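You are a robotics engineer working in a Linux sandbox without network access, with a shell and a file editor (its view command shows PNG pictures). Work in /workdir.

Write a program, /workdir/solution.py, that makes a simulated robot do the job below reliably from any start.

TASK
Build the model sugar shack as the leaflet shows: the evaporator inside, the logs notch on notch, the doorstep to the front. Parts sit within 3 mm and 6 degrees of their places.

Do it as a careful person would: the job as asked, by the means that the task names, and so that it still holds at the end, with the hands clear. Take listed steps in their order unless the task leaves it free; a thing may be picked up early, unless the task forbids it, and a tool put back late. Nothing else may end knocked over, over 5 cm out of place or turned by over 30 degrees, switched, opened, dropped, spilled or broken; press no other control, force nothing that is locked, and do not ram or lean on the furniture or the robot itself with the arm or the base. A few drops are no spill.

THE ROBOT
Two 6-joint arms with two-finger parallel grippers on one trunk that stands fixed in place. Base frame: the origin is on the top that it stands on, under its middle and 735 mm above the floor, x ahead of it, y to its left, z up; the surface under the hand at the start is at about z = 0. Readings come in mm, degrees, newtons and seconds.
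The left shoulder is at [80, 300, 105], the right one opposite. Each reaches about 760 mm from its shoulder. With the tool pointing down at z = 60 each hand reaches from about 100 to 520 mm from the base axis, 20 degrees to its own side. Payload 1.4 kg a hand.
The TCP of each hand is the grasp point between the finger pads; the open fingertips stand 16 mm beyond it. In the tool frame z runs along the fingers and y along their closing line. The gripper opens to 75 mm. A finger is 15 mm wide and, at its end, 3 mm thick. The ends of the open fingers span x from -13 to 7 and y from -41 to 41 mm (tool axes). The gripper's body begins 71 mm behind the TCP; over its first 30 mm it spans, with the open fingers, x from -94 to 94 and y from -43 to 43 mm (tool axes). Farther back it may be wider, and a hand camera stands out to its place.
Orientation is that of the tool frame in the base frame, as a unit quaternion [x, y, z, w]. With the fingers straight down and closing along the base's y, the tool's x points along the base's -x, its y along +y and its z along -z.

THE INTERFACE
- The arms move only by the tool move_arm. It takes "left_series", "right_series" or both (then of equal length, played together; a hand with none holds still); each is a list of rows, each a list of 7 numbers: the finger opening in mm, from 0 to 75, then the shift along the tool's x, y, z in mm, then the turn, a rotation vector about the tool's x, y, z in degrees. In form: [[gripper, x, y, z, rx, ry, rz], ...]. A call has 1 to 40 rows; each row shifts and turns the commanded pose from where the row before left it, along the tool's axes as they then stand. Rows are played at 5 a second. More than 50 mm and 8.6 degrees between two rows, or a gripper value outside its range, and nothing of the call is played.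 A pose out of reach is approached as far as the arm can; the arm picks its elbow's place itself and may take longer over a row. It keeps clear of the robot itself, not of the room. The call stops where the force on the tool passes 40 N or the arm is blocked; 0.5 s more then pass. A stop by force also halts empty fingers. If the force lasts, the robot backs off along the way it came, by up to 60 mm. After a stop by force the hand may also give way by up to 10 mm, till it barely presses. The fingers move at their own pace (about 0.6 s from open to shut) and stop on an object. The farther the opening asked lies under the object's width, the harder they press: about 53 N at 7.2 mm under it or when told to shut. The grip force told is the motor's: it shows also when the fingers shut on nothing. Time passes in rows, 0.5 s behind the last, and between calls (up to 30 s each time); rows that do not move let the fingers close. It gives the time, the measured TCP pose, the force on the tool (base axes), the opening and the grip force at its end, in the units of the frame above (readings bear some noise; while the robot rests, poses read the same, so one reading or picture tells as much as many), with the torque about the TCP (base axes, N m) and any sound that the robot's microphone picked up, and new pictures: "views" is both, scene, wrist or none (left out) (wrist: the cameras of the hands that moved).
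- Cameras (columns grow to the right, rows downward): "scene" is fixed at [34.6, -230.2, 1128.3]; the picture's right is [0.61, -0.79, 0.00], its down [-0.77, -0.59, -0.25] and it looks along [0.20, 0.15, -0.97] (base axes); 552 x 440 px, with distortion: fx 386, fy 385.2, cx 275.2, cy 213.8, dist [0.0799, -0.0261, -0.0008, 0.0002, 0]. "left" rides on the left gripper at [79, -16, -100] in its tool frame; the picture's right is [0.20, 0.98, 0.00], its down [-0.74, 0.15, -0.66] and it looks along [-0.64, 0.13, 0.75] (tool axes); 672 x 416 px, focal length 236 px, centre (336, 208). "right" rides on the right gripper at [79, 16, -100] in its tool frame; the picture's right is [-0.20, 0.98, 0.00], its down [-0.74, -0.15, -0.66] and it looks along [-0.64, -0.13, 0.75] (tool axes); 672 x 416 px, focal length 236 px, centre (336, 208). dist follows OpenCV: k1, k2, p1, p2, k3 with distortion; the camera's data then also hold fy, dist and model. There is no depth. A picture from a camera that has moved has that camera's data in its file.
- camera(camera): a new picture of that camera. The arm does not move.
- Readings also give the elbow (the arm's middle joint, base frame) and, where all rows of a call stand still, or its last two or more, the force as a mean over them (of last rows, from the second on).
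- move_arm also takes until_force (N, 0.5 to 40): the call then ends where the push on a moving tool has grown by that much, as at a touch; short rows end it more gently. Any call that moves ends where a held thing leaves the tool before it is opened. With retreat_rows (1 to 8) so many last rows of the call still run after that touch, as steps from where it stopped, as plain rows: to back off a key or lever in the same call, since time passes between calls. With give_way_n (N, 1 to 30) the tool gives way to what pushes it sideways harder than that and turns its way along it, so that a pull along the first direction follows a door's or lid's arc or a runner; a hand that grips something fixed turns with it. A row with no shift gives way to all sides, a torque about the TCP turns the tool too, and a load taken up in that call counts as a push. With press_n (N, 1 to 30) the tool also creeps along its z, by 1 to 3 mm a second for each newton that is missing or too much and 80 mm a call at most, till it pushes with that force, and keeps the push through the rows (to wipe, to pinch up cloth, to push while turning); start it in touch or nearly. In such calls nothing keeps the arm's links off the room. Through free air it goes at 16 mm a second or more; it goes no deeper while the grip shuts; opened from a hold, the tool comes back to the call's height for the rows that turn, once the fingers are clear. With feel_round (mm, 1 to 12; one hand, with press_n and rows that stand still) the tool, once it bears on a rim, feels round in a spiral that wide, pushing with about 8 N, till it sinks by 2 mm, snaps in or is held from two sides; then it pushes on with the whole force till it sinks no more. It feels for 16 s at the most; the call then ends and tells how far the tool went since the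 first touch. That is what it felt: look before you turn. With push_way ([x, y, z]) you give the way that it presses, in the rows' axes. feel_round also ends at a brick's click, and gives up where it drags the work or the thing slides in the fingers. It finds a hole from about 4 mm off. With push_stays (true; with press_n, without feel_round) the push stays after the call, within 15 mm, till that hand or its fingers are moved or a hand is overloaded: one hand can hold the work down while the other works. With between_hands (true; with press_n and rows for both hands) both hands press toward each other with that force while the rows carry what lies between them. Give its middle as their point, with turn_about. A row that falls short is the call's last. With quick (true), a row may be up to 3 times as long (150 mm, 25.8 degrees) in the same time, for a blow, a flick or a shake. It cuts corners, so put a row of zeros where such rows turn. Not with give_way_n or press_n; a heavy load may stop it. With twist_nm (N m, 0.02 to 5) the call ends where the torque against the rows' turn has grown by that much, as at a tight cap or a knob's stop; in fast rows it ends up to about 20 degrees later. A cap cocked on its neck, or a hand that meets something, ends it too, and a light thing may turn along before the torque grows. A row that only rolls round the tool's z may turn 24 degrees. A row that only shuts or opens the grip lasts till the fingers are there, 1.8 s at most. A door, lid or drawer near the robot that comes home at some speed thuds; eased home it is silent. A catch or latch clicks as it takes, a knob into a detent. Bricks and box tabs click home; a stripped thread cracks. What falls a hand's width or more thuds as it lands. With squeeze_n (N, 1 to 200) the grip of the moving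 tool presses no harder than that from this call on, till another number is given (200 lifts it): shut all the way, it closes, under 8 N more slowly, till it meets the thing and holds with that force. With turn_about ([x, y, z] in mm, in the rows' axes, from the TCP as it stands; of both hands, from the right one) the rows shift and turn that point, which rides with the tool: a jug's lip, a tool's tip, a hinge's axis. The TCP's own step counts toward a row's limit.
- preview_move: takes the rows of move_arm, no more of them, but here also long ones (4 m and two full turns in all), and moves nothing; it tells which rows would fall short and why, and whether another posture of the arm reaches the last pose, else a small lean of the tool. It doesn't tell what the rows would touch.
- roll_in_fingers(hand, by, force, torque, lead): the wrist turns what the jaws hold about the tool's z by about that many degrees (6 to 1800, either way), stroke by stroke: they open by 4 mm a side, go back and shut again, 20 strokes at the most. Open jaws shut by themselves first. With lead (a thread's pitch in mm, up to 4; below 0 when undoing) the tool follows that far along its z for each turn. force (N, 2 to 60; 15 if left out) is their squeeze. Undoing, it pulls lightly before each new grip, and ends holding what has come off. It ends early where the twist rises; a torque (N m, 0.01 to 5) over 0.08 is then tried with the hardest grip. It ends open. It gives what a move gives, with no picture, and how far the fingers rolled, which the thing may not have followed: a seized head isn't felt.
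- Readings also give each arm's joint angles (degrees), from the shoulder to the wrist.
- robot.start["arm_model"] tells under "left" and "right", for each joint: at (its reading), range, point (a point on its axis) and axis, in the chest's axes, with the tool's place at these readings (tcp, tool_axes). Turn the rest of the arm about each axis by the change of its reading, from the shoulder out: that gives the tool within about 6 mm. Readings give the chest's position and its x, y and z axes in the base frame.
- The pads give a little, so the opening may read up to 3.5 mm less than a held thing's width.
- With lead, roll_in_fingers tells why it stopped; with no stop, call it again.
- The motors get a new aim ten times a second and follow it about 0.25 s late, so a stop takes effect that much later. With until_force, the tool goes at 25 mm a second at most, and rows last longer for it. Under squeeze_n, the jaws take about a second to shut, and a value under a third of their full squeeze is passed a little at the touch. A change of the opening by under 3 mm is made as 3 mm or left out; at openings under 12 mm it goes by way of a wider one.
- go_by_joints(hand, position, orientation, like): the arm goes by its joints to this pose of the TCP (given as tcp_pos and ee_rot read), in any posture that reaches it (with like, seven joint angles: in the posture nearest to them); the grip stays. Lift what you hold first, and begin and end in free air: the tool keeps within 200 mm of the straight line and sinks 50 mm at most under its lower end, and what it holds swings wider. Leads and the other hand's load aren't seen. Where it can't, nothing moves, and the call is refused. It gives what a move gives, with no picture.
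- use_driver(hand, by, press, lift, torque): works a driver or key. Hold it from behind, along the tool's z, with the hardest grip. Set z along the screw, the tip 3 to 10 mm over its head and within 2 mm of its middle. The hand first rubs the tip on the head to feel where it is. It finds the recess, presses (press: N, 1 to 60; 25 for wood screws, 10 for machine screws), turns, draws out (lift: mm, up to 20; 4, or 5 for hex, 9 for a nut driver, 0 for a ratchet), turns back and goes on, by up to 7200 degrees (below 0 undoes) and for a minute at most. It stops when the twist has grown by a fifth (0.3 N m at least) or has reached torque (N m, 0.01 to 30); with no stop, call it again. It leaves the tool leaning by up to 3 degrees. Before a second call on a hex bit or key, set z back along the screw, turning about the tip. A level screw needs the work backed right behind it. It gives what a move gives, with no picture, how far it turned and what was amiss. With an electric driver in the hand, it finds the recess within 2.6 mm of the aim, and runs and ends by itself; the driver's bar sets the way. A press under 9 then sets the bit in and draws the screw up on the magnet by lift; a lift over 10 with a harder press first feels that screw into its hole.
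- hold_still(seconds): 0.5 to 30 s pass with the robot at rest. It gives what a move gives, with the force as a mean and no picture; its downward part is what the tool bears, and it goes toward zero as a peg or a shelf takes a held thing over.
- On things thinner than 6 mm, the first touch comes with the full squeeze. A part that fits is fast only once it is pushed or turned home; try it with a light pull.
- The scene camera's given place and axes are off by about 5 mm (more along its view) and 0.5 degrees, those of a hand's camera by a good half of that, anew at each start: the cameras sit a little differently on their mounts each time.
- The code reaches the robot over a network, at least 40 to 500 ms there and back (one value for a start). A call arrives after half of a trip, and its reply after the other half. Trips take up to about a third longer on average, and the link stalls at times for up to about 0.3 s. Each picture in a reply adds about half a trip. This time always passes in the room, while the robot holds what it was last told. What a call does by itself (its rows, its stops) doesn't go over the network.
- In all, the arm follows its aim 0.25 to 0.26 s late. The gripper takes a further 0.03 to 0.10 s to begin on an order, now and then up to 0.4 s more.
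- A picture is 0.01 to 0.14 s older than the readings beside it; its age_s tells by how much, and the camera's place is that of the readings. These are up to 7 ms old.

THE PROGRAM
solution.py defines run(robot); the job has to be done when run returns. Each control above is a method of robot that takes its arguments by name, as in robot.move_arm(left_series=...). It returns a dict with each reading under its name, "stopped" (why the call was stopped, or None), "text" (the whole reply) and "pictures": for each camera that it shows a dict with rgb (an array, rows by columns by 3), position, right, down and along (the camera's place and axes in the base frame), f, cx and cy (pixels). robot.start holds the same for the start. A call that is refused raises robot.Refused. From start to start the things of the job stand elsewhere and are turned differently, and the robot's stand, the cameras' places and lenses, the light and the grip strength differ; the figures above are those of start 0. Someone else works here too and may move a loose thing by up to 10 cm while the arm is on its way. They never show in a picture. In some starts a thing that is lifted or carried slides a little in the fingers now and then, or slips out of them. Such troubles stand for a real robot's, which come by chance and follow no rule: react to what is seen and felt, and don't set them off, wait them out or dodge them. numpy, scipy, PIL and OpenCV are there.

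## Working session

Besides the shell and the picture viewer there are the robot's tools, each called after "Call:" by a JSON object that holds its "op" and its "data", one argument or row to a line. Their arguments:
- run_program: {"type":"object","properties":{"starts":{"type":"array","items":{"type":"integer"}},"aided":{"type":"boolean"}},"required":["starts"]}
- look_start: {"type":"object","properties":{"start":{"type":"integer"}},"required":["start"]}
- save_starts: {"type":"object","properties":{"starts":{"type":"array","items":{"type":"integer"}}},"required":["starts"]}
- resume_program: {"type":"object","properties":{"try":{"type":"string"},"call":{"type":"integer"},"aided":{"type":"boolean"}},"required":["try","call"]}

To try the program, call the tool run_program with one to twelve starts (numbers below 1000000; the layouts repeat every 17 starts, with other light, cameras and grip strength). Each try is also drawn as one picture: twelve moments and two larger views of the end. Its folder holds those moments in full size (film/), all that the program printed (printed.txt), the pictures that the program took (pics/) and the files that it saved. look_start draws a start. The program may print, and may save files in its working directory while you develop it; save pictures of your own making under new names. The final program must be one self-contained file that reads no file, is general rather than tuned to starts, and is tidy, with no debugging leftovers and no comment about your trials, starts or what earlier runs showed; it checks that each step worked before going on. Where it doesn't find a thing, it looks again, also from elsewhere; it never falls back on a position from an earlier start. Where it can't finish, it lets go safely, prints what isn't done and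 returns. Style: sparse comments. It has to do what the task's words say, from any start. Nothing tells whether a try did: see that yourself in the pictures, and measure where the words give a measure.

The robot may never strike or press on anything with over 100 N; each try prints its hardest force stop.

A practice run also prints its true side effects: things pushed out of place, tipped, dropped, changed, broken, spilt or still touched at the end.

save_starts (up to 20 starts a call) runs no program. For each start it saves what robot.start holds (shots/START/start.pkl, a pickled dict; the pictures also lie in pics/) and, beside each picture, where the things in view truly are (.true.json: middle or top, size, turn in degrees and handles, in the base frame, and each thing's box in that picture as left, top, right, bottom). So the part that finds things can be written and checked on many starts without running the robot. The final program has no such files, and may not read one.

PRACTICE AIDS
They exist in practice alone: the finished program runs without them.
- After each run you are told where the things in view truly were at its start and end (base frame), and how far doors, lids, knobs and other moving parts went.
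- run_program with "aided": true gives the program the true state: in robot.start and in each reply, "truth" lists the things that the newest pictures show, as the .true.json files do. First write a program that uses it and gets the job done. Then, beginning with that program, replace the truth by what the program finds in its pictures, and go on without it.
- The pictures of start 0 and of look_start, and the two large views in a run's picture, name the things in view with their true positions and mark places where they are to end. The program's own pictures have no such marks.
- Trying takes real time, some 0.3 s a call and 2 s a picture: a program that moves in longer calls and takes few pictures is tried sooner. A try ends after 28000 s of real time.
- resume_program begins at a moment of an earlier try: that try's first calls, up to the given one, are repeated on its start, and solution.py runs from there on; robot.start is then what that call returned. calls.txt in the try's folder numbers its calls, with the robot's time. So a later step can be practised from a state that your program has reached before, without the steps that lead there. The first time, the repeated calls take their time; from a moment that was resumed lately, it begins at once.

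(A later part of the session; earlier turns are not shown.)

```bash
cd /workdir && cat src/g_scene.py
```

```text
# ---------------------------------------------------------------- what is where

def level_axes(T):
    """The table's axes, in the frame T."""
    return pose(axes=T[:3, :3].T)


def on_table(T, mm, degrees):
    """Covariance of a pose that is only free to slide and turn on the table."""
    return spread((mm, mm, .15), (.2, .2, degrees), level_axes(T))


def overlap(kind, T, other, U):
    near = np.linalg.norm(T[:3, 3] - U[:3, 3]) < kind.shape.size + other.shape.size
    return near and min(a.hull.distance(carry(V, b.middle + .7 * (b.skin[::3] - b.middle))).min()
                        for a, b, V in ((kind, other, inv(T) @ U), (other, kind, inv(U) @ T))) < -1


class Thing(Frame):
    """A part that has been seen: on the table, in a hand or on the base."""

    def __init__(self, belief, kind):
        super().__init__(belief, None, SAME, WANDER)
        self.kind, self.evidence, self.closest, self.doubted, self.seen_in = kind, 0, 0, False, None
        self.seat, self.in_hand = None, None
        self.disturb()

    def lay(self, T, mm=50, degrees=20):
        self.parent, self.local = None, self.kind.laid(T)
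        self.loosen(on_table(self.local, mm, degrees), 0)
        self.disturb()

    def disturb(self):
        self.roll_odds, self.disturbed = 2.5 * (ROLLS == 0), True

    def roll_chances(self):
        chances = np.exp(self.roll_odds - self.roll_odds.max())
        return chances / chances.sum()

    def roll_unsure(self):
        near = abs((ROLLS - roll_of(self.local) + 90) % 180 - 90) < 12
        return self.kind.notch and self.disturbed and self.roll_chances() @ near < .93

    def weigh_roll(self, odds):
        """Take in evidence of how a log has rolled; returns the turn to the likeliest roll."""
        self.roll_odds = self.roll_odds + odds
        change = turn(X, ROLLS[self.roll_odds.argmax()] - roll_of(self.local))
        self.local = self.local @ change
        self.belief.renew(self, adjoint(inv(change)) @ np.eye(len(self.belief.P))[self.slot], 0)
        return change


class Scene:
    def __init__(self, robot):
        self.robot, self.belief, self.rng = robot, Belief(), np.random.default_rng(1)
        self.arms = [Arm(robot, side, self.belief) for side in ('left', 'right')]
        self.overhead = Frame(self.belief, None, camera_pose(robot.start['pictures']['scene']), spread((5, 5, 8), .6))
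        self.things, self.table_colours, self.outlines = [], {}, {}
        self.upset, self.under_way = set(), False

    def all_of(self, kind):
        return sorted((thing for thing in self.things if thing.kind is kind), key=lambda thing: -thing.evidence)

    def loose(self, kind):
        return [thing for thing in self.all_of(kind) if thing.parent is None]

    def missing(self):
        return [kind for kind in KINDS
                if sum(thing.evidence >= 2 and not thing.doubted for thing in self.all_of(kind)) < kind.count]

    def group(self, thing):
        """The thing and what is built on it."""
        return [thing] + [other for other in self.things if other.parent is thing]

    def parts(self, thing):
        return [(member.kind, SAME if member is thing else member.local) for member in self.group(thing)]

    def forget(self, thing):
        if len(self.group(thing)) == 1:
            self.things.remove(thing)
            self.belief.remove(thing)

    def bodies(self, but=()):
        return [(thing.kind.shape, thing.placed()) for thing in self.things if thing not in but]

    def in_the_way(self, kind, T, but=()):
        return [thing for thing in self.things if thing not in but and overlap(kind, T, thing.kind, thing.placed())]

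    def view(self, picture, camera):
        view = View(picture, camera, *self.table_colours.get(camera, ()))
        self.table_colours[camera] = [view.table_colour]
        return view

    def hand_outline(self, arm):
        width = round(arm.held_width if arm.held else arm.width)
        if width not in self.outlines:
            self.outlines[width] = finger_outline(width)
        return [(shape, inv(arm.camera.local)) for shape in self.outlines[width]]

    def hiders(self, view, but=()):
        """All else that may be in a picture, in its camera's frame."""
        bodies, own = [(STAND, SAME)] + self.bodies(but), []
        for arm in self.arms:
            if arm.camera is view.camera:
                bodies += arm.link_bodies(LINKS[:1])
                own = self.hand_outline(arm)
            else:
                bodies += arm.link_bodies(LINKS) + arm.hand_bodies()
        back = inv(view.camera.placed())
        return own + [(shape, back @ T) for shape, T in bodies]

    def calibrate(self, arm, picture):
        """Learn from the fingers how the camera sits on the hand."""
        (fingers, T), roots = self.hand_outline(arm)
        view = self.view(picture, arm.camera)
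        fit = view.fit([(fingers, SAME)], T, self.belief.doubt(arm.tool.seen_from(arm.camera)[1]), [roots], 3)
        if fit and fit.match > .4:
            self.absorb(view, arm.tool, fit, spread(.15, .08))

    def absorb(self, view, frame, fit, noise):
        T, J = frame.seen_from(view.camera)
        softer = np.linalg.inv(np.eye(6) + fit.information @ noise)
        pull = fit.pull + fit.information @ pose_twist(inv(T) @ fit.frame)
        self.belief.update(J, softer @ fit.information, softer @ pull)

    def learn(self, view, thing, fit):
        points = fit.edges['points']
        depth, span = np.median(points[:, 2]), np.linalg.norm(points.std(0)) * 3 + 5
        pixel = depth / view.focal[0]
        self.absorb(view, thing, fit, spread(np.array([.25, .25, .25 + .5 * depth / span]) * pixel,
                                             np.degrees(.5 * pixel / span), inv(fit.frame) @ pose(points.mean(0))))

    def confirm(self, view, thing, fit):
        self.learn(view, thing, fit)
        thing.evidence = min(max(thing.evidence, 0) + min(.8 * fit.share + fit.count / 200, 2), 5)
        thing.closest, thing.doubted, thing.seen_in = max(thing.closest, fit.area), False, view

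    def match(self, view, thing, extra=spread(.5, .4)):
        """Fit a thing to the picture from where it is believed to be."""
        T, J = thing.seen_from(view.camera)
        return view.match(self.parts(thing), T, self.belief.doubt(J) + extra, self.hiders(view, self.group(thing)))

    def rematch(self, view, parts, T, hiders, changes):
        """The best fit of something on the table from a rough pose, or from one that looks nearly the same."""
        kind, camera = parts[0][0], view.camera.placed()

        def loosely(T):
            doubt = self.belief.doubt(adjoint(inv(T)) @ view.camera.jacobian())
            return view.match(parts, T, doubt + on_table(camera @ T, 3 + kind.shape.size / 40, 8), hiders)

        fit = loosely(T)
        if fit is None or fit.match < .6 or fit.match > .97 and kind.count > 1:
            return fit
        others = [loosely(fit.frame @ change) for change in changes]
        return max([fit] + [other for other in others if other and other.score > 1.02 * fit.score
                            and other.count > .8 * fit.count], key=lambda fit: fit.score)

    def rolled(self, view, thing, fit):
        """Judge how far a log has rolled, and fit it again if that is news."""
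        hiders = self.hiders(view, [thing])
        change = thing.weigh_roll(view.roll_odds(thing.kind, fit.frame, hiders))
        if gap(SAME, change)[1] < 3:
            return fit
        T = fit.frame @ change
        return view.match(self.parts(thing), T, self.belief.doubt(thing.seen_from(view.camera)[1]), hiders) or fit

    def track(self, view, thing, closely):
        fit, group, kind = self.match(view, thing), self.group(thing), thing.kind
        if fit is None:
            return None
        if len(group) > 1 and fit.match > .66:
            return self.confirm(view, thing, fit)
        if fit.share > .4 and (closely or fit.match < SURE):
            other = self.rematch(view, self.parts(thing), fit.frame, self.hiders(view, group), kind.lookalikes)
            margin = 1.03 if fit.area > .5 * thing.closest else 1.25
            if (other and other.match > LIKELY - .1 * bool(kind.notch) and other.score > margin * fit.score
                    and other.count > .8 * fit.count and gap(other.frame, fit.frame)[0] + kind.shape.size / 100 * gap(other.frame, fit.frame)[1] > 2):
                T = view.camera.placed() @ other.frame
                if not self.in_the_way(kind, T, group):
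                    thing.lay(T)
                    fit = other
        if kind.notch and fit.match > .62:
            fit = self.rolled(view, thing, fit)
        if fit.match > LIKELY:
            self.confirm(view, thing, fit)
        elif fit.share > .5 and fit.area > 120 and fit.match < .65:
            thing.evidence -= 1 if fit.colour > -.3 else 2.5
            thing.doubted = True
        return fit

    def discover(self, view, kinds, shaky):
        """Look for things in what the sure ones leave of the picture. Shaky ones yield to what fits better."""
        camera, found = view.camera.placed(), []
        hiders = self.hiders(view, [member for thing in shaky for member in self.group(thing)])
        uncovered = 1 - cv2.dilate(view.covered(hiders), np.ones((3, 3)))
        for kind in kinds:
            house = [thing for thing in self.loose(kind) if len(self.group(thing)) > 1]
            parts = self.parts(*house) if house else [(kind, SAME)]
            for rest in kind.rests if kind in self.upset or kind.notch and self.under_way else kind.rests[:1]:
                free = uncovered.copy()
                for T in view.guesses(kind, rest, free, self.rng):
                    fit = self.rematch(view, parts, inv(camera) @ T, hiders, kind.lookalikes)
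                    if fit and fit.match > LIKELY - .06 * len(house) and fit.count > (25 if fit.share > .5 else 150):
                        found.append((kind, fit, house))
                        free[view.covered([(kind.shape, fit.frame)]) > 0] = 0
        for kind, fit, house in sorted(found, key=lambda find: -find[1].merit):
            T = kind.laid(camera @ fit.frame)
            rivals = house + self.in_the_way(kind, T, self.group(*house) if house else ())
            if all(thing in shaky and shaky[thing].merit + .04 * fit.count < fit.merit for thing in rivals):
                thing = next((rival for rival in rivals if rival.kind is kind), None) or Thing(self.belief, kind)
                for rival in set(rivals) - {thing}:
                    self.forget(rival)
                self.things += [thing] * (thing not in self.things)
                shaky.pop(thing, None)
                thing.lay(T)
                self.confirm(view, thing, fit)
                if kind.notch:
                    self.rolled(view, thing, fit)

    def observe(self, picture, camera, kinds=(), focus=()):
        """Follow the known things in a picture, and look for new ones of the given kinds and for those amiss."""
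        view, shaky = self.view(picture, camera), {}
        for kind in KINDS:
            for thing in self.loose(kind):
                fit = self.track(view, thing, thing in focus or bool(kinds) and kind.count == 1)
                if fit and fit.match < SURE and fit.share > .5:
                    shaky[thing] = fit
        for thing in focus:
            fit = thing.parent and self.match(view, thing, spread(.3, .3))
            if fit and fit.match > .72 and fit.count > 40:
                self.confirm(view, thing, fit)
        kinds = [kind for kind in KINDS if kind in kinds or any(thing.doubted for thing in self.loose(kind))]
        if kinds:
            self.discover(view, kinds, shaky)
        for thing in list(self.things):
            if thing.evidence < 0 or thing.doubted and thing.kind not in self.missing():
                self.forget(thing)
        return view

    def drop_surplus(self):
        for kind in set(KINDS) - set(self.missing()):
            self.upset.discard(kind)
            for thing in self.all_of(kind)[kind.count:]:
                if thing.evidence < 2:
                    self.forget(thing)

    def start_work(self):
        """What has been found so far lies as it was laid out."""
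        self.under_way = True
        for thing in self.things:
            thing.roll_odds, thing.disturbed = thing.roll_odds + 3 * (ROLLS == 0), False

    def disturb_around(self, place):
        for thing in self.things:
            if thing.parent is None and np.linalg.norm(thing.local[:2, 3] - place[:2]) < 170:
                thing.disturb()

    def hold(self, arm, thing, grip):
        """The pads have closed on a thing, which has come to lie flat between them."""
        axes, play = inv(grip.grasp), .25 + (grip.span - grip.width) / 5
        thing.local = thing.local @ grip.pick @ axes
        thing.attach(arm.tool, spread((play, 3, play), (3, play, 3), grip.grasp))
        thing.constrain(arm.tool, axes, spread((50, .25, 50), (.4, 90, .4), grip.grasp))
        arm.held, arm.held_width, thing.in_hand = thing, grip.width, None

    def best_of(self, view, thing, freedoms, margin):
        """Fit a thing with ever more freedom, as long as that explains the picture clearly better."""
        best = self.match(view, thing, spread(.3, .3))
        for freedom in freedoms:
            fit = None if best and best.match > .96 else self.match(view, thing, freedom)
            if fit and (best is None or fit.score > margin * best.score and fit.count > .8 * best.count):
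                best = fit
        return best

    def follow_held(self, view, arm):
        """Learn how a thing lies in the fingers, at first and whenever it has slid."""
        thing = arm.held
        slide = spread((1.5, .1, 1.5), (.15, 3, .15), inv(thing.local)) + spread((0, 0, 4), 0, level_axes(thing.placed()))
        fit = self.best_of(view, thing, [slide, 9 * slide], 1.1)
        if fit is None or fit.match < .6:
            return
        if thing.in_hand is not None:
            change = pose_twist(inv(thing.in_hand) @ fit.frame)
            if change @ fit.information @ change < .2 * fit.count * fit.score:
                return
        if thing.in_hand is not None or gap(fit.frame, thing.seen_from(view.camera)[0])[0] > 3:
            thing.loosen(slide)
        self.learn(view, thing, fit)
        thing.in_hand = fit.frame

    def release(self, arm, frame, seat):
        thing, arm.held = arm.held, None
        if frame:
            thing.parent, thing.local, thing.seat = frame, seat, seat
            thing.loosen(spread((.8, .8, .4), (.5, .5, .8), level_axes(seat)), 0)
        else:
            thing.lay(thing.placed(), 2, 3)

    def lose(self, thing):
        """A thing has fallen, and may lie any way up."""
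        self.upset.add(thing.kind)
        self.forget(thing)

    def check_seat(self, view, thing):
        """Measure a part on the base; False if it lies off its seat."""
        astray = spread(3, 4, pose(thing.kind.middle))
        fit = self.best_of(view, thing, [astray, 6 * astray], 1.35)
        if fit is None or fit.match < .7:
            if fit and fit.match < .6 and fit.share > .4 and fit.colour < 0:
                self.lose(thing)
                raise Trouble(f'the {thing.kind.name} has left its place')
            return True
        T = inv(thing.parent.seen_from(view.camera)[0]) @ fit.frame
        ends = thing.kind.middle + np.ptp(thing.kind.shape.corners, axis=0) * np.r_[np.eye(3), -np.eye(3)] * .35
        seated = np.linalg.norm(carry(T, ends) - carry(thing.seat, ends), axis=1).max() < 3.3
        if not seated:
            thing.loosen(astray)
        self.learn(view, thing, fit)
        return seated
```

```bash
cd /workdir && cat src/h_job.py
```

```text
# ---------------------------------------------------------------- the job

SPOTS = np.array([(x, y, 15) for x in range(0, 701, 30) for y in range(-690, 691, 30)
                  if 60 < np.hypot(x - 60, abs(y) - 300) < 660], float)
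UNSEEN = Shape([(np.vstack([box((530, 900), 700, (0, 1)), box((680, 900), 700, (280, 281))]), 'any'),
                (box((-300, 900), 900, (0, 150)), 'any')])
RETRIES = np.array([0, 0, 1, -1, 1j, -1j]) * 1.2  # offsets along and across the line of sight


class Builder:
    def __init__(self, robot):
        self.robot, self.scene, self.steps = robot, Scene(robot), leaflet_steps()
        self.arms, self.rng = self.scene.arms, self.scene.rng
        self.hints, self.tried = [np.array([300, 0, 0])], None

    @property
    def base(self):
        return self.scene.all_of(BASE)[0]

    def other(self, arm):
        return self.arms[self.arms[0] is arm]

    def obstacles(self, arm, but=None, unseen=()):
        """What the arm has to keep clear of while the other one is parked."""
        other = self.other(arm)
        bodies = [(STAND_ZONE, SAME), *unseen, *other.link_bodies(LINK_ZONES, other.parking)]
        return Obstacles(bodies + self.scene.bodies([but]))

    def move(self, arm, goal, unseen=()):
        other = self.other(arm)
        bodies = [(STAND_ZONE, SAME), *unseen, *other.link_bodies(LINK_ZONES), *other.hand_bodies()]
        path = find_path(arm, goal, Obstacles(bodies + self.scene.bodies([arm.held])), self.rng)
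        if path is None:
            raise Trouble(f'the {arm.side} arm finds no free way')
        arm.travel(path)

    def park(self, arm, unseen=()):
        if abs(arm.q - arm.parking).max() > 4:
            self.move(arm, arm.parking, unseen)

    def go(self, arm, goal, opening=None, unseen=()):
        self.park(self.other(arm), unseen)
        opening = arm.opening if arm.held or opening is None else opening
        if opening < arm.opening:
            arm.grip(opening)
        self.move(arm, goal, unseen)
        if opening > arm.opening:
            arm.grip(opening)

    def look(self, arm, kinds=(), focus=()):
        view = self.scene.observe(arm.picture(), arm.camera, kinds, focus)
        if arm.held:
            self.scene.follow_held(view, arm)
        return view

    def look_afresh(self, arm, focus):
        """A look that does not trust the joints' readings, which a touch falsifies."""
        arm.tool.loosen(spread((.4, .4, 1.3), .15, level_axes(arm.tool.placed())))
        self.look(arm, focus=focus)

    def begin(self):
        pictures = self.robot.start['pictures']
        for arm in self.arms:
            self.scene.calibrate(arm, pictures[arm.side])
        self.scene.observe(pictures['scene'], self.scene.overhead, [LEAFLET])
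        for arm in self.arms:
            self.scene.observe(pictures[arm.side], arm.camera, KINDS)
            arm.travel([arm.q - (0, 20, 0, 0, 0, 0)])

    def search(self, kinds, arms, unseen=()):
        """Look over the table from above, and again from other places, till these kinds are complete."""
        for attempt in range(4):
            need = np.ones(len(SPOTS))
            for arm in arms:
                postures, sights = viewpoints(arm, SPOTS, self.rng, 180)
                clear = arm.clearance(postures, self.obstacles(arm, arm.held, unseen), 75) > 20
                for _ in range(12):
                    missing = set(kinds) & set(self.scene.missing())
                    if not missing and arm.pictures >= 4:
                        break
                    hints = self.hints + [thing.placed()[:3, 3] for kind in missing for thing in self.scene.loose(kind)
                                          if thing.evidence < 2 or thing.doubted]
                    near = np.exp(-(np.linalg.norm(SPOTS[:, None] - hints, axis=2).min(1) / 110) ** 2)
                    gains = clear * (np.minimum(sights, need) @ ((SPOTS[:, 1] * arm.sign > -100) + 8 * near))
                    best = (gains / (250 + np.linalg.norm(postures - arm.q, axis=1))).argmax()
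                    if gains[best] < 22 and arm.pictures >= 4:
                        break
                    clear[best] = False
                    try:
                        self.go(arm, postures[best], 75, unseen)
                    except Trouble:
                        continue
                    self.look(arm, missing)
                    need = np.maximum(need - sights[best], 0)
            missing = set(kinds) & set(self.scene.missing())
            if not missing:
                break
            if attempt:
                self.scene.upset |= missing
        self.scene.drop_surplus()

    def free_spots(self, thing, count, roll=0):
        """Poses for a thing on bare table between the arms."""
        others = Obstacles([(STAND_ZONE, SAME)] + self.scene.bodies([thing]))
        for _ in range(count * 10):
            T = pose((self.rng.uniform(120, 480), self.rng.uniform(-330, 330), 0)) @ turn(Z, self.rng.uniform(0, 360))
            T = T @ thing.kind.rests[0] @ turn(X, roll)
            if others.clearance(carry(T, thing.kind.skin)[None], 0, 32, table=False)[0] > 21 + 10 * bool(thing.kind.notch):
                count -= 1
                yield T
            if not count:
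                break

    def inspect(self, log):
        """Look at a log from its sides till it is clear how far it has rolled."""
        notches = np.array([-1, 1]) * log.kind.notch
        for _ in range(4):
            if log not in self.scene.things or log.doubted or not log.roll_unsure():
                break
            level, chances, options = log.local @ turn(X, -roll_of(log.local)), log.roll_chances(), []
            for arm in self.arms:
                postures, sights = viewpoints(arm, carry(level, notches[:, None] * X), self.rng, 45)
                eyes, gains = (inv(level) @ arm.forward(postures) @ arm.camera.local)[:, :3, 3], 0
                for x, sight in zip(notches, sights.T):
                    outlines = notch_outline(eyes, x)
                    scatter = abs(outlines - (outlines @ chances)[:, None]) @ chances
                    gains += (sight > 0) * scatter / (.25 + np.linalg.norm(eyes - x * X, axis=1) / 500) ** 2
                best = np.argsort(-gains)[:40]
                best = best[arm.clearance(postures[best], self.obstacles(arm), 75) > 20][:3]
                options += [(gains[k] * (1 + (abs(arm.q - arm.parking).max() > 4)), arm, postures[k]) for k in best]
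            for _, arm, posture in sorted(options, key=lambda option: -option[0]):
                with suppress(Trouble):
                    self.go(arm, posture, 75)
                    self.look(arm)
                    break
        log.disturbed = False

    def plan(self, step):
        """A grip that brings a part to its place, or else to a spot on the table from where it is better taken."""
        kind, base, obstacles = step.kind, self.base.placed(), cache(self.obstacles)
        things = [thing for thing in self.scene.loose(kind) if not thing.doubted]
        things = [step.thing] if step.thing in self.scene.things and not step.thing.doubted else things
        if not things:
            raise Trouble(f'no {kind.name} is to be found')

        def site(poses, thing, taking=False, away=0 * Z):
            return Site(self.arms, kind, [(T, thing) for T in poses], taking, obstacles, away)

        away, only = base[:3, :3] @ step.away, things[0] if len(things) == 1 else None
        seat = site(base @ step.seat @ kind.symmetries, only, away=away)
        start = Site(self.arms, kind, [(thing.placed(), thing) for thing in things], True, obstacles,
                     away * (things[0].parent is not None))
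        best = best_grip(start, seat, np.inf, 2000)
        if best and best.cost < 2.2 + 3 * step.stopovers:
            return best
        thing = best.thing if best else things[self.rng.integers(len(things))]
        if not only:
            start = site([thing.placed()], thing, True)
        roll = max(abs(roll_of(thing.placed())) - 35, 0) * bool(kind.notch)
        limit = best.cost - 1 if best else 12
        for spot in self.free_spots(thing, 25 if best else 60, roll):
            second = Fit(cost=roll / 20) if roll else best_grip(site([spot], thing, True), seat, limit, 150)
            first = second and best_grip(start, site(spot @ kind.symmetries, thing), 2 * (limit - second.cost), 100)
            if first:
                best, limit = first, second.cost + .5 * first.cost - .2
                best.spot = spot
        if best is None:
            Zone.dared = min(Zone.dared + 4, 8)
            raise Trouble(f'no hand can bring the {kind.name} to its place')
        return best

    def take(self, grip, away):
        arm, thing, kind = grip.arm, grip.thing, grip.thing.kind

        def tool(height):
            return shifted(thing.placed() @ grip.pick, height * way.way)

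        self.tried = arm, thing.placed() @ grip.pick
        for attempt in range(4):
            way = access(arm, kind, thing.placed(), grip.pick, grip.span + TAKING, self.obstacles(arm, thing), away)
            if not way.room or attempt == 3:
                raise Trouble(f'the {kind.name} does not lie as planned')
            if attempt and arm.miss(tool(way.rise)) < 15:
                break
            self.go(arm, arm.inverse(tool(way.rise)), way.opening)
            view = self.look(arm, focus=[thing])
            if thing.seen_in is not view:
                thing.doubted = True
                raise Trouble(f'the {kind.name} is not where it was')
            if thing.parent is None and thing.roll_unsure():
                raise Trouble(f'the {kind.name} may have rolled')
        if abs(arm.opening - way.opening) > 2:
            arm.grip(way.opening)
        arm.settle(tool(way.rise), 2.5, 3)
        arm.follow(tool, way.rise, 2)
        arm.settle(tool(0), 1.3, 4)
        arm.grip(grip.width - 10)
        if not -4.5 < arm.width - grip.width < 2:
            arm.grip(way.opening)
            arm.follow(tool, 0, way.rise)
            thing.doubted = True
            raise Trouble(f'the fingers missed the {kind.name}')
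        self.scene.hold(arm, thing, grip)
        start = arm.tool.placed()
        arm.follow(lambda height: shifted(start, way_in(height, away)), 0, way.lift)
        self.look(arm)

    def put(self, arm, step, frame):
        """Lower the held part into its seat on a frame (None for the table) and let it go."""
        thing, kind, holders = arm.held, arm.held.kind, list({holder.thing: 0 for holder in step.holders})
        away, aside = frame.placed()[:3, :3] @ step.away if frame else step.away, 0 * Z

        def place(height):
            seat = blend(step.seat, step.target(), np.clip(height - step.depth + 4, 0, 2) / 2)
            return shifted((frame.placed() if frame else SAME) @ seat, way_in(height, away) + aside)

        def tool(height):
            return place(height) @ S @ inv(thing.local)

        for attempt in range(4):
            grasp, obstacles = inv(thing.local), self.obstacles(arm, thing)
            costs = reach_costs(arm, place(0) @ kind.symmetries @ grasp)
            ways = [(access(arm, kind, place(0) @ S, grasp, arm.held_width + LEAVING, obstacles, away), S, cost)
                    for S, cost in zip(kind.symmetries, costs) if cost < np.inf]
            way, S, _ = min(ways, key=lambda way: way[0].cost + way[2], default=(None, None, None))
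            if not way or not way.room or attempt == 3:
                raise Trouble(f'the {kind.name} cannot be put down as it is held')
            if attempt and arm.miss(tool(way.lift)) < 15:
                break
            self.tried = arm, tool(0)
            self.go(arm, arm.inverse(tool(way.lift)))
            self.look(arm, focus=holders)
            if frame and frame.doubted:
                raise Trouble('the base is not where it was')
        arm.settle(tool(way.lift), 2, 3)
        gate = step.depth + 3
        arm.follow(tool, way.lift, gate + 3)
        sight = arm.camera.placed()[:2, 2] @ (1, 1j)
        for offset in RETRIES * sight / abs(sight):
            aside = np.array([offset.real, offset.imag, 0])
            if frame:
                self.look_afresh(arm, holders)
                arm.settle(tool(gate + 1.5), .8, 2, thing)
                arm.settle(tool(gate), .45, 6, thing)
            self.lower(arm, tool, gate)
            if frame:
                self.look_afresh(arm, holders)
            seated = not frame or arm.above(tool(0)) < 2.2
            for holder in holders:
                holder.loosen(on_table(holder.placed(), .5, .3))
            if seated:
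                break
            arm.follow(tool, step.depth, gate + 3)
        else:
            arm.follow(tool, gate + 3, way.lift)
            raise Trouble(f'the {kind.name} does not go into its place')
        arm.relax()
        arm.grip(way.opening)
        self.scene.release(arm, frame, step.seat @ S)
        start = arm.tool.placed()
        arm.follow(lambda height: shifted(start, height * way.way), 0, way.rise)
        return self.look(arm, focus=holders)

    def lower(self, arm, tool, gate):
        """Let the held part down in short steps, till it is there or held up."""
        for goal in np.r_[np.arange(gate - 2, .5, -2), 0, -.7]:
            for _ in range(2):
                arm.nudge(arm.inverse(tool(goal)))
                if arm.above(tool(0)) < goal + 2.8:
                    break
            else:
                break

    def set_down(self, arm):
        """Put what the hand holds on the table."""
        thing, kind, obstacles = arm.held, arm.held.kind, self.obstacles(arm, arm.held)
        grasp = inv(thing.local)
        spots = np.array([spot @ S for spot in self.free_spots(thing, 150) for S in kind.symmetries])
        costs = reach_costs(arm, spots @ grasp) + np.linalg.norm((spots - thing.placed())[:, :3, 3], axis=1) / 400
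        nearest = [k for k in np.argsort(costs)[:25] if costs[k] < np.inf]
        costs = [costs[k] + access(arm, kind, spots[k], grasp, arm.held_width + LEAVING, obstacles).cost for k in nearest]
        if min(costs, default=np.inf) == np.inf:
            raise Trouble(f'there is no room to set the {kind.name} down')
        self.put(arm, Step(kind, spots[nearest[np.argmin(costs)]]), None)

    def build(self, step):
        """One attempt at a step; True once its part is seated."""
        arm, spot = next((arm for arm in self.arms if arm.held), None), None
        if arm is None:
            for thing in self.scene.loose(step.kind):
                self.inspect(thing)
            grip = self.plan(step)
            arm, spot = grip.arm, grip.spot
            self.take(grip, self.base.placed()[:3, :3] @ step.away * (grip.thing.parent is not None))
        step.thing = arm.held
        if spot is None:
            return self.scene.check_seat(self.put(arm, step, self.base), step.thing)
        self.put(arm, Step(step.kind, spot), None)
        step.stopovers += spot[2, 2] > .99
        return False

    def recover(self, again):
        """After trouble: get clear, find what is amiss, and set down a part that keeps making trouble."""
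        if self.tried:
            self.tried[0].shunned.append(self.tried[1])
            self.scene.disturb_around(self.tried[1][:3, 3])
        self.tried = None
        for arm in self.arms:
            if arm.has_dropped():
                thing, arm.held = arm.held, None
                self.hints = [thing.placed()[:3, 3] * (1, 1, 0)]
                self.scene.lose(thing)
            start = arm.tool.placed()
            if (arm.clearance(arm.q[None], self.obstacles(arm, arm.held), arm.width)[0] < 6
                    and arm.chain.leeway(arm.inverse(shifted(start, 25 * Z))) > 1):
                arm.follow(lambda height: shifted(start, height * Z), 0, 25)
        missing = self.scene.missing()
        if missing:
            self.search(missing, sorted(self.arms, key=lambda arm: (bool(arm.held), abs(arm.q - arm.parking).max() < 4)))
        for arm in self.arms:
            if arm.held and again:
                self.set_down(arm)

    def complete(self, step):
        troubles = Zone.dared = 0
        for arm in self.arms:
            arm.shunned.clear()
        for attempt in range(14):
            try:
                if troubles:
                    self.recover(troubles % 2 == 0)
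                if self.build(step):
                    return True
            except (Trouble, self.robot.Refused) as trouble:
                print(trouble)
                troubles += 1
        return False

    def withdraw(self):
        """Set down what is held and take the hands away."""
        for arm in self.arms:
            for attempt in range(3):
                try:
                    if attempt:
                        self.recover(False)
                    if arm.held:
                        self.set_down(arm)
                    self.park(arm)
                    break
                except (Trouble, self.robot.Refused) as trouble:
                    print(trouble)

    def run(self):
        self.begin()
        self.search(KINDS, self.arms[::-1], [(UNSEEN, SAME)])
        self.scene.start_work()
        left = list(itertools.dropwhile(self.complete, self.steps))
        self.withdraw()
        print('Not in place: ' + ', '.join(step.kind.name for step in left) if left else 'The sugar shack is built.')


def run(robot):
    Builder(robot).run()
```

```bash
cd /workdir && cat src/f_plan.py spy.py x_dev.py cfg.py build.py
```

```text
# ---------------------------------------------------------------- planning moves

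def postures_along(path):
    lines = []
    for a, b in zip(path, path[1:]):
        lines.append(np.linspace(a, b, 2 + int(np.linalg.norm((b - a) * (9, 9, 7, 5, 4, 2)) / 16)))
    return np.vstack(lines)


def find_path(arm, goal, obstacles, rng):
    """Joint angles to pass on the way to the goal, as low and direct as keeps a margin; None if there is no way."""
    start = arm.q
    load = carry(arm.held.local, arm.held.kind.skin) if arm.held else np.zeros((0, 3))
    opening = arm.width if arm.held else max(arm.width, arm.opening)
    ends = np.array([start, goal])
    end_rooms, end_places = arm.clearance(ends, obstacles, opening, load), arm.forward(ends)[:, :3, 3]

    def free(path, margin):
        q = postures_along(path)
        if arm.chain.leeway(q).min() < min(1, arm.chain.leeway(start) - .1):
            return False
        away = np.linalg.norm(arm.forward(q)[:, None, :3, 3] - end_places, axis=2)
        need = np.minimum((end_rooms - 1.5 + margin / 130 * away).min(1), margin)
        return all((arm.clearance(q[k::4], obstacles, opening, load, margin + 1) >= need[k::4]).all()
                   for k in range(min(4, len(q))))

    def raised(q, degrees):
        return q + degrees * np.array([0, -1, -.15, 0, 0, 0])

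    def lifted(q, by):
        up = arm.inverse(shifted(arm.forward(q), by))
        return up if arm.chain.leeway(up) > 2 else raised(q, by[2] / 7)

    def exits(q):
        near = np.array([lifted(q, by) for by in rng.uniform((-60, -60, 0), (60, 60, 70), (60, 3))])
        near = near[np.argsort(-arm.clearance(near, obstacles, opening, load, 30))]
        return [posture for posture in near[:25] if free([q, posture], 6)][:6] or [q]

    def direct():
        yield []
        for low, high in ((25, 0), (40, 4), (50, 10), (60, 18), (60, 30)):
            a, b = lifted(start, low * Z), lifted(goal, low * Z)
            yield from ([a, b], [a, raised((a + b) / 2, high + 4), b], [a, raised(a, high + 4), raised(b, high + 4), b])

    def roundabout():
        for a, b in 2 * list(itertools.product(exits(start), exits(goal))):
            middle = raised((a + b) / 2, rng.uniform(0, 40)) + rng.normal(0, 1, 6) * (15, 10, 20, 20, 15, 15)
            yield [a, middle, b]

    for margin, options in ((19, direct), (14, direct), (14, roundabout), (10, direct), (10, roundabout), (6, direct),
                            (6, roundabout), (4, roundabout)):
        for via in options():
            if free([start] + via + [goal], margin):
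                return via + [goal]
    return None


def viewpoints(arm, spots, rng, height):
    """Random postures with the hand above this height, and how well the camera sees each spot from them."""
    q = rng.uniform((-115, -50, 45, 20, 35, -112), (115, 40, 135, 82, 145, 112), (30000, 6))
    T = arm.forward(q)
    camera = T @ arm.camera.local
    lowest = carry(T, arm.hand_points(75)[::25])[..., 2].min(1)
    good = (arm.chain.leeway(q) > 5) & (lowest > height) & (lowest < height + 130) & (camera[:, 2, 2] < -.6)
    q, camera = q[good][:1500], camera[good][:1500]
    rays = spots - camera[:, None, :3, 3]
    x, y, z = np.moveaxis(rays @ camera[:, :3, :3], 2, 0)
    beside_hand = (y < -.12 * z) | (abs(x + .1 * arm.sign * z) > .55 * z + .6 * y)
    in_view = (abs(x) < 1.25 * z) & (abs(y) < .76 * z) & beside_hand
    distance = np.linalg.norm(rays, axis=2)
    return q, in_view * np.minimum((rays[..., 2] / distance) ** 2 * ((height + 150) / distance) ** 2, .7)


TAKING, LEAVING = np.array([20, 15, 11]), np.array([18, 11, 6])  # how much wider than a part the fingers may stand
HEIGHTS = np.array([0, 5, 10, 16, 22, 29, 36, 44, 53, 63, 75, 90])


def way_out(tools):
    """The direction nearest to straight up in which open fingers slide off a part."""
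    up = Z - tools[..., :3, 1] * tools[..., 2:3, 1]
    return up / (np.linalg.norm(up, axis=-1, keepdims=True) + 1e-9)


def way_in(heights, away):
    """Offsets of a carried part from its place: straight up, then aside as well."""
    return np.multiply.outer(heights, Z) + np.multiply.outer(np.clip(np.subtract(heights, 14) * .7, 0, 10), away)


def reach_costs(arm, tools):
    """How awkward each tool pose is for the arm and its camera (inf if it is out of reach)."""
    costs = np.full(len(tools), np.inf)
    down = np.flatnonzero((tools[:, 2, 2] < -.15) & (abs(tools[:, 2, 1]) < .72))
    tools = tools[down]
    leeway = arm.chain.leeway(arm.inverse(np.array([tools, shifted(tools, 25 * way_out(tools))]))).min(0)
    cost = np.arccos(-tools[:, 2, 2].clip(-1, 1)) ** 2 + 3 * abs(tools[:, 2, 1]) + 1.5 * np.maximum(1 - leeway / 14, 0)
    cost += np.maximum(.55 + tools[:, 2, :3] @ arm.camera.local[:3, 2], 0)
    for T in arm.shunned:
        cost += np.exp(-np.linalg.norm((tools - T) * (2, 2, 2, .05), axis=(1, 2)) ** 2)
    costs[down] = np.where(leeway > 3.5, cost, np.inf)
    return costs


def free_height(rooms, clear, leeway):
    """Index of the first height from which the arm can travel freely, and the least room up to there."""
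    ample = rooms * (clear & (np.minimum.accumulate(leeway) > 2.5) & (HEIGHTS > 20))
    first = np.argmax(ample > min(8.5, ample.max() - .5))
    return first, min(rooms[:first + 1].min(), ample[first] - 2.5)


def access(arm, kind, T, grasp, openings, obstacles, away=0 * Z):
    """How a hand gets to and from a part at T, empty and laden, with the most room."""
    tool, best = T @ grasp, Fit(room=0, cost=np.inf)
    if arm.clearance(arm.inverse(tool[None]), obstacles, openings[-1], most=2)[0] <= 0:
        return best
    tools = np.tile(tool, (len(HEIGHTS), 1, 1))
    laden = shifted(tools, way_in(HEIGHTS, away))
    q = arm.inverse(laden)
    lift, most = free_height(arm.clearance(q, obstacles, openings[-1] - 6, most=10),
                             obstacles.clearance(carry(laden @ inv(grasp), kind.skin), 0, 10) > 8.5, arm.chain.leeway(q))
    if most <= 0:
        return best

    def beside(poses, opening):
        points = carry(inv(T) @ poses, arm.hand_points(opening)).reshape(-1, 3)
        return (kind.shape.distance(points).reshape(len(poses), -1) - arm.padding).min(1)

    up, along = way_out(tool), np.cross(way_out(tool), tool[:3, 1])
    for way in up, -tool[:3, 2], .8 * up + .6 * along, .8 * up - .6 * along:
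        empty = shifted(tools, HEIGHTS[:, None] * way)
        q, off_part = arm.inverse(empty), beside(empty, 0) > 4
        for opening in np.minimum(openings, 75):
            gaps = beside(empty, opening)
            rise, room = free_height(np.minimum(arm.clearance(q, obstacles, opening, most=10), gaps), off_part,
                                     arm.chain.leeway(q))
            room = min(room, most)
            if room > best.room + .2:
                best = Fit(room=room, cost=2 * max(1 - room / 6, 0) ** 2 + 2 * max(1.5 - room, 0), opening=opening,
                           way=way, rise=HEIGHTS[rise], lift=HEIGHTS[lift])
            if room > min(gaps.min() - .1, 6):
                break
        if best.room > min(3, most - .2):
            break
    return best


class Site:
    """What each grip costs each arm at one end of a carry. The room round a grip is checked only when asked.

    The places are (pose, the thing that lies there or None), and obstacles(arm, thing) tells what else is near."""

    def __init__(self, arms, kind, places, taking, obstacles, away=0 * Z):
        self.arms, self.kind, self.places, self.taking, self.obstacles, self.away = arms, kind, places, taking, obstacles, away
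        self.grasps, self.known = kind.picks if taking else kind.grasps, {}
        self.costs = np.array([np.concatenate([reach_costs(arm, T @ self.grasps) + kind.costs / 2 for arm in arms])
                               for T, _ in places])
        self.unchecked = np.ones(self.costs.shape, bool)
        self.least, self.open = self.costs.min(0), self.unchecked[0].copy()

    def option(self, k):
        a, g = divmod(k, len(self.grasps))
        return self.arms[a], g, self.costs[:, k].argmin()

    def check(self, k):
        arm, g, i = self.option(k)
        (T, thing), grip = self.places[i], self.kind.grips[g]
        openings = grip.span + TAKING if self.taking else grip.width + LEAVING
        key = arm, thing, openings[0], np.int32(np.rint(T @ self.grasps[g] * (50, 50, 50, 2))).tobytes()
            self.known[key] = access(arm, self.kind, T, self.grasps[g], openings, self.obstacles(arm, thing), self.away).cost
        self.costs[i, k] += self.known[key]
        self.unchecked[i, k] = False
        i = self.costs[:, k].argmin()
        self.least[k], self.open[k] = self.costs[i, k], self.unchecked[i, k]


def best_grip(start, end, limit, effort):
    """A cheap grip under the limit that serves at both sites, or None. It grows less choosy as it goes on."""
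    known = len(start.known) + len(end.known)
    while True:
        spent, costs = len(start.known) + len(end.known) - known, start.least + end.least
        ranks = np.where(costs < limit, costs + (.05 + spent / 400) * (1. * start.open + end.open), np.inf)
        k = ranks.argmin()
        if ranks[k] == np.inf or spent > effort:
            return None
        if not start.open[k] and not end.open[k]:
            arm, g, i = start.option(k)
            return Fit(**{**vars(start.kind.grips[g]), 'cost': costs[k]}, arm=arm, thing=start.places[i][1], spot=None)
        max([site for site in (end, start) if site.open[k]], key=lambda site: len(site.known)).check(k)
import pickle,time,traceback,os,copy
np.set_printoptions(precision=2,suppress=True,linewidth=220)
LOG=open('trace.txt','w');B=None
def say(*a): print(*a,file=LOG,flush=True)
def now(): return max(a.reply['time_s'] for a in B.arms)
def tw(T): v=pose_twist(T);return np.r_[v[:3],np.degrees(v[3:])]
def wrap(cls,name,before=None,after=None):
    f=getattr(cls,name)
    def g(s,*a,**k):
        c=before(s,*a,**k) if before else None
        r=f(s,*a,**k)
        if after: after(c,r,s,*a,**k)
        return r
    setattr(cls,name,g)
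def world_err(A,T): return np.r_[A[:3,3]-T[:3,3],np.degrees(Rotation.from_matrix(A[:3,:3]@T[:3,:3].T).as_rotvec())]
wrap(Arm,'nudge',lambda s,g:(s.q,s.aim),lambda c,r,s,g:say('   nudge z%.1f'%s.forward(g)[2,3],'err',world_err(s.tool.placed(),s.forward(g)),'dq',s.q-g,'lag',s.aim-s.q))
wrap(Arm,'travel',None,lambda c,r,s,p,*a:say('  travel',s.side,'t%.0f'%now(),len(p),'to',s.tool.placed()[:3,3].round(),'q',s.q.round(),'err',world_err(s.tool.placed(),s.forward(p[-1]))[:3]))
wrap(Arm,'grip',None,lambda c,r,s,o:say('  grip',o,'->',s.width,s.reply[s.side+'_grasp_force']))
_m=View.match
def m(s,parts,T,prior,hiders):
    f=_m(s,parts,T,prior,hiders)
    if f: f.kind=parts[0][0];f.thing=None;f.start=T;s.__dict__.setdefault('fits',[]).append(f)
    return f
View.match=m
def learned(c,r,s,view,thing,fit): fit.thing=thing
wrap(Scene,'learn',None,learned)
def save_view(view,tag):
    s=1.5;im=cv2.resize(view.rgb[:,:,::-1].astype(np.uint8),None,fx=s,fy=s,interpolation=cv2.INTER_CUBIC)
    for f in view.__dict__.get('fits',[]):
        if f.thing or getattr(f,'show',0):
            for p,m in zip(f.edges['pixels'],f.matched): cv2.circle(im,tuple(np.int32(((p+.5)*s-.5)*16)),12,((255,255,0) if f.thing else (0,255,255)) if m else (255,0,255),-1,cv2.LINE_AA,4)
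    os.makedirs('ov',exist_ok=True);cv2.imwrite('ov/%s.jpg'%tag,im[::-1,::-1],[1,90])
N=[0]
def looked(c,view,s,arm,*a,**k):
    N[0]+=1;save_view(view,'%03d'%N[0])
    say('  look #%d'%N[0],arm.side,'call',CALLS[0],'shift',world_err(arm.tool.placed(),c[0]),' '.join('%s%.2f'%(f.kind.name[:3],f.match) for f in view.__dict__.get('fits',[]) if f.thing),'+',[t.kind.name for t in s.scene.things if t not in c[1]],'-',[t.kind.name for t in c[1] if t not in s.scene.things],'?',[t.kind.name for t in s.scene.things if t.doubted])
    for t in s.scene.all_of(BASE):
        if t in c[2] and t.seen_in is view: say('       base shift rel tool',world_err(c[0]@inv(arm.tool.placed())@t.placed(),c[2][t]))
wrap(Builder,'look',lambda s,arm,*a,**k:(arm.tool.placed(),list(s.scene.things),{t:t.placed() for t in s.scene.things}),looked)
def held(c,r,s,view,arm):
    L=view.__dict__.get('fits',[])[c[0]:]
    for f in L:
        f.show=1;d=pose_twist(inv(c[2])@f.frame) if c[2] is not None else np.zeros(6)
        say('       held fit m%.2f n%d px%.2f'%(f.match,f.count,np.sqrt(d@f.information@d/f.count/f.score)),'tool-axes shift',world_err(arm.camera.local@f.frame,arm.camera.local@f.start),'belief shift',world_err(arm.held.local,c[1]) if arm.held else None)
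wrap(Scene,'follow_held',lambda s,view,arm:(len(view.__dict__.get('fits',[])),arm.held.local,arm.held.in_hand),held)
def truth(view,held=None):
    arm=next((a for a in B.arms if a.camera is view.camera),None);T=arm and arm.reply.get('truth')
    if not T: return
    T=[t for v in T.values() for t in v] if isinstance(T,dict) else T
    for t in T:
        if t['name']=='model base': TB[:]=[t]
    if not TB: return
    b=B.base.placed();yaw=np.degrees(np.arctan2(b[1,0],b[0,0]));y=TB[0]['yaw'];y+=180*round((yaw-y)/180)
    F=pose((*TB[0]['centre'][:2],0))@turn(Z,y);out=[]
    for i,st in enumerate(B.steps):
        if st.thing and (st.thing is held if held else st.thing.parent is B.base):
            c=st.kind.shape.corners;c=carry(st.seat,(c.min(0)+c.max(0))/2)[0]
            D=[(carry(inv(F),t['centre'])[0]-c,t) for t in T if st.kind.name in t['name']]
            D=[d for d in D if np.linalg.norm(d[0])<8.5]
            if D: d,t=min(D,key=lambda d:np.linalg.norm(d[0]));TR[i]=d;out.append('%d:%s'%(i,','.join('%.0f'%(v+0.) for v in d.round()+0.))+('/t%s'%t['tilt'] if t.get('tilt') not in (0,180,None) else ''))
    say('  held truth' if held else '  TRUTH base',TB[0]['centre'][:2],y,' '.join(out))
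TB=[];TR={}
def checked(c,r,s,view,thing,*a):
    for f in view.__dict__.get('fits',[])[c:]: f.show=1;say('  CHECK',r,'m%.2f s%.3f n%d share %.1f'%(f.match,f.score,f.count,f.share),world_err(inv(thing.parent.seen_from(view.camera)[0])@f.frame,thing.seat))
    say('  SEATS',' '.join('%d:%s'%(i,','.join('%.1f'%v for v in world_err(st.thing.local,st.thing.seat)[:3])) for i,st in enumerate(B.steps) if st.thing and st.thing.parent is B.base and i>=max(k for k,q in enumerate(B.steps) if q.thing is thing)-3))
    save_view(view,'%03d'%N[0])
    try: truth(view)
    except Exception: say(traceback.format_exc()[-300:].replace('Traceback','TB'),str([a.reply.get('truth') for a in B.arms])[:600])
wrap(Scene,'check_seat',lambda s,view,*a:len(view.__dict__.get('fits',[])),checked)
def planned(c,g,s,step):
    T=g.thing.placed()@g.pick;say(' PLAN',step.kind.name,g.arm.side,'cost %.1f'%g.cost,'at',g.thing.placed()[:3,3].round(),'grasp',g.grasp[:3,3].round(),'w',g.width,g.span,'tilt %.0f'%np.degrees(np.arccos(-T[2,2].clip(-1,1))),'spot',None if g.spot is None else g.spot[:3,3].round(),'cpu %.1f'%(time.process_time()-c))
wrap(Builder,'plan',lambda s,step:time.process_time(),planned)
wrap(Builder,'build',lambda s,step:say('STEP',s.steps.index(step),step.kind.name,'t%.0f'%now(),'call',CALLS[0]))
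wrap(Builder,'put',lambda s,*a,**k:say(' PUT call',CALLS[0]))
def lowered(c,r,s,arm,tool,gate): LOW[:]=[tool];say('  felt %.1f'%arm.above(tool(0)),'err',world_err(arm.tool.placed(),tool(0)))
LOW=[]
wrap(Builder,'lower',None,lowered)
def afresh(c,r,s,arm,focus):
    if LOW and arm.held and arm.above(LOW[0](0))<14 and c:
        h=arm.above(LOW[0](0));say('  LOWER',h<2.2,'err',np.r_[world_err(arm.tool.placed(),LOW[0](0))[:2],h],world_err(arm.tool.placed(),LOW[0](0))[2:])
        try: truth(Fit(camera=arm.camera),arm.held)
        except Exception: say(traceback.format_exc()[-300:].replace('Traceback','TB'))
    LOW[:]=[]
wrap(Builder,'look_afresh',lambda s,arm,focus:bool(LOW),afresh)
wrap(Builder,'put',lambda s,*a:LOW.clear())
wrap(Builder,'inspect',lambda s,t:(t.roll_unsure(),N[0]),lambda c,r,s,t:c[0] and say(' INSPECTED',t.kind.name,t.local[:2,3].round(),'roll %.0f'%roll_of(t.local),'looks',N[0]-c[1],'chances',(t.roll_chances()*100).round().astype(int).tolist(),'true',[(x['centre'],x['tilt']) for a in s.arms for x in a.reply.get('truth') or [] if np.linalg.norm(x['centre']-t.local[:3,3])<12]))
wrap(Builder,'search',lambda s,kinds,*a:say(' SEARCH',[k.name for k in kinds]),lambda c,r,s,*a:say(' searched; missing',[k.name for k in s.scene.missing()],'t%.0f'%now(),[(t.kind.name[:3],*t.placed()[:2,3].round().astype(int).tolist()) for t in s.scene.things]))
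_ti=Trouble.__init__
def ti(s,*a): say(' TROUBLE',*a,'call',CALLS[0]);_ti(s,*a)
Trouble.__init__=ti
CALLS=[0]
class Count:
    def __init__(s,r): s.r=r;s.start=r.start;s.Refused=r.Refused
    def __getattr__(s,n):
        def f(**k):
            try: o=getattr(s.r,n)(**k)
            except s.Refused as e: say(' REFUSED',n,e);raise
            CALLS[0]+=1
            for l in o.get('text','').split('\n'):
                if 'out of reach' in l or 'sound' in l.lower(): say(' TEXT',l[:200])
            return o
        return f
def spy_run(robot):
    global B
    if type(robot).__name__!='Mock':
        from dev import Log
        robot=Log(robot)
    say('TRUTHFORMAT',str(robot.start.get('truth'))[:300])
    B=Builder(Count(robot));cfg={};exec(open('/workdir/cfg.py').read(),cfg)
    if cfg.get('STEPS'): B.steps=B.steps[:cfg['STEPS']]
    try:
        if cfg.get('RESUME'): resume(B.robot,*cfg['RESUME'])
        else: B.run()
    except Exception: say(traceback.format_exc());print(traceback.format_exc()[-600:])
    if TR: print('true offsets',' '.join('%d:%s'%(i,','.join('%.0f'%v for v in d.round()+0.)) for i,d in sorted(TR.items()) if np.linalg.norm(d)>2))
    say('END t%.0f'%now(),'calls',CALLS[0],'pics',N[0],'cpu %.0f'%time.process_time())
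    print('t%.0f'%now(),'calls',CALLS[0],'pics',N[0])
import snap
def snapshot(s,picture,camera,kinds=(),focus=()):
    if B is None or picture['rgb'].shape[0]<50 or os.getcwd().startswith('/tmp/mock'): return
    os.makedirs('snap',exist_ok=True);keep=s.outlines;s.outlines={};R=[a.reply for a in s.arms]
    for a in s.arms: a.reply={k:v for k,v in a.reply.items() if k!='pictures'}
    pic={**picture,'rgb':cv2.imencode('.png',picture['rgb'])[1]}
    snap.dump(globals(),dict(B=B,picture=pic,camera=camera,kinds=list(kinds),focus=focus),'snap/%03d.pkl'%(N[0]+1));s.outlines=keep
    for a,r in zip(s.arms,R): a.reply=r
wrap(Scene,'observe',snapshot)

def resume(robot,run,n,last=20):
    global B
    s=snap.load(globals(),'/workdir/runs/%s/snap/%03d.pkl'%(run,n));B=s['B'];N[0]=n;S=B.scene
    B.robot=S.robot=robot
    S.under_way=True
    for a in B.arms: a.robot=robot;a.reply=robot.start
    for t in S.things:
        if not hasattr(t,'roll_odds'): t.roll_odds,t.disturbed=5.5*(ROLLS==0),False
    for st,new in zip(B.steps,leaflet_steps()): st.__dict__.setdefault('stopovers',0);st.seat=new.seat
    s['picture']['rgb']=cv2.imdecode(s['picture']['rgb'],1);S.observe(s['picture'],s['camera'],s['kinds'],s['focus'])
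    B.begin=lambda:None;search=B.search;S.start_work=lambda:(B.__dict__.pop('search'),B.__dict__.pop('begin'),S.__dict__.pop('start_work'));B.search=lambda *a:None
    complete=Builder.complete
    Builder.complete=lambda s,st:True if s.steps.index(st)>=last or st.thing and st.thing.parent is s.base and not done[0] else (done.__setitem__(0,1),complete(s,st))[1]
    done=[0];B.run()
_run=run
def run(robot):
    import sys;sys.path.insert(0,'/workdir')
    exec(open('/workdir/spy.py').read(),globals())
    spy_run(robot)
STEPS=0
import sys,glob
def source(extra=(),skip=()):
    return '\n\n'.join(open(f).read() for f in sorted(glob.glob('/workdir/src/*.py')) if not any(s in f for s in skip))+''.join('\n\n'+open(f).read() for f in extra)
if __name__=='__main__':
    open('/workdir/solution.py','w').write(source(sys.argv[1:]))
```

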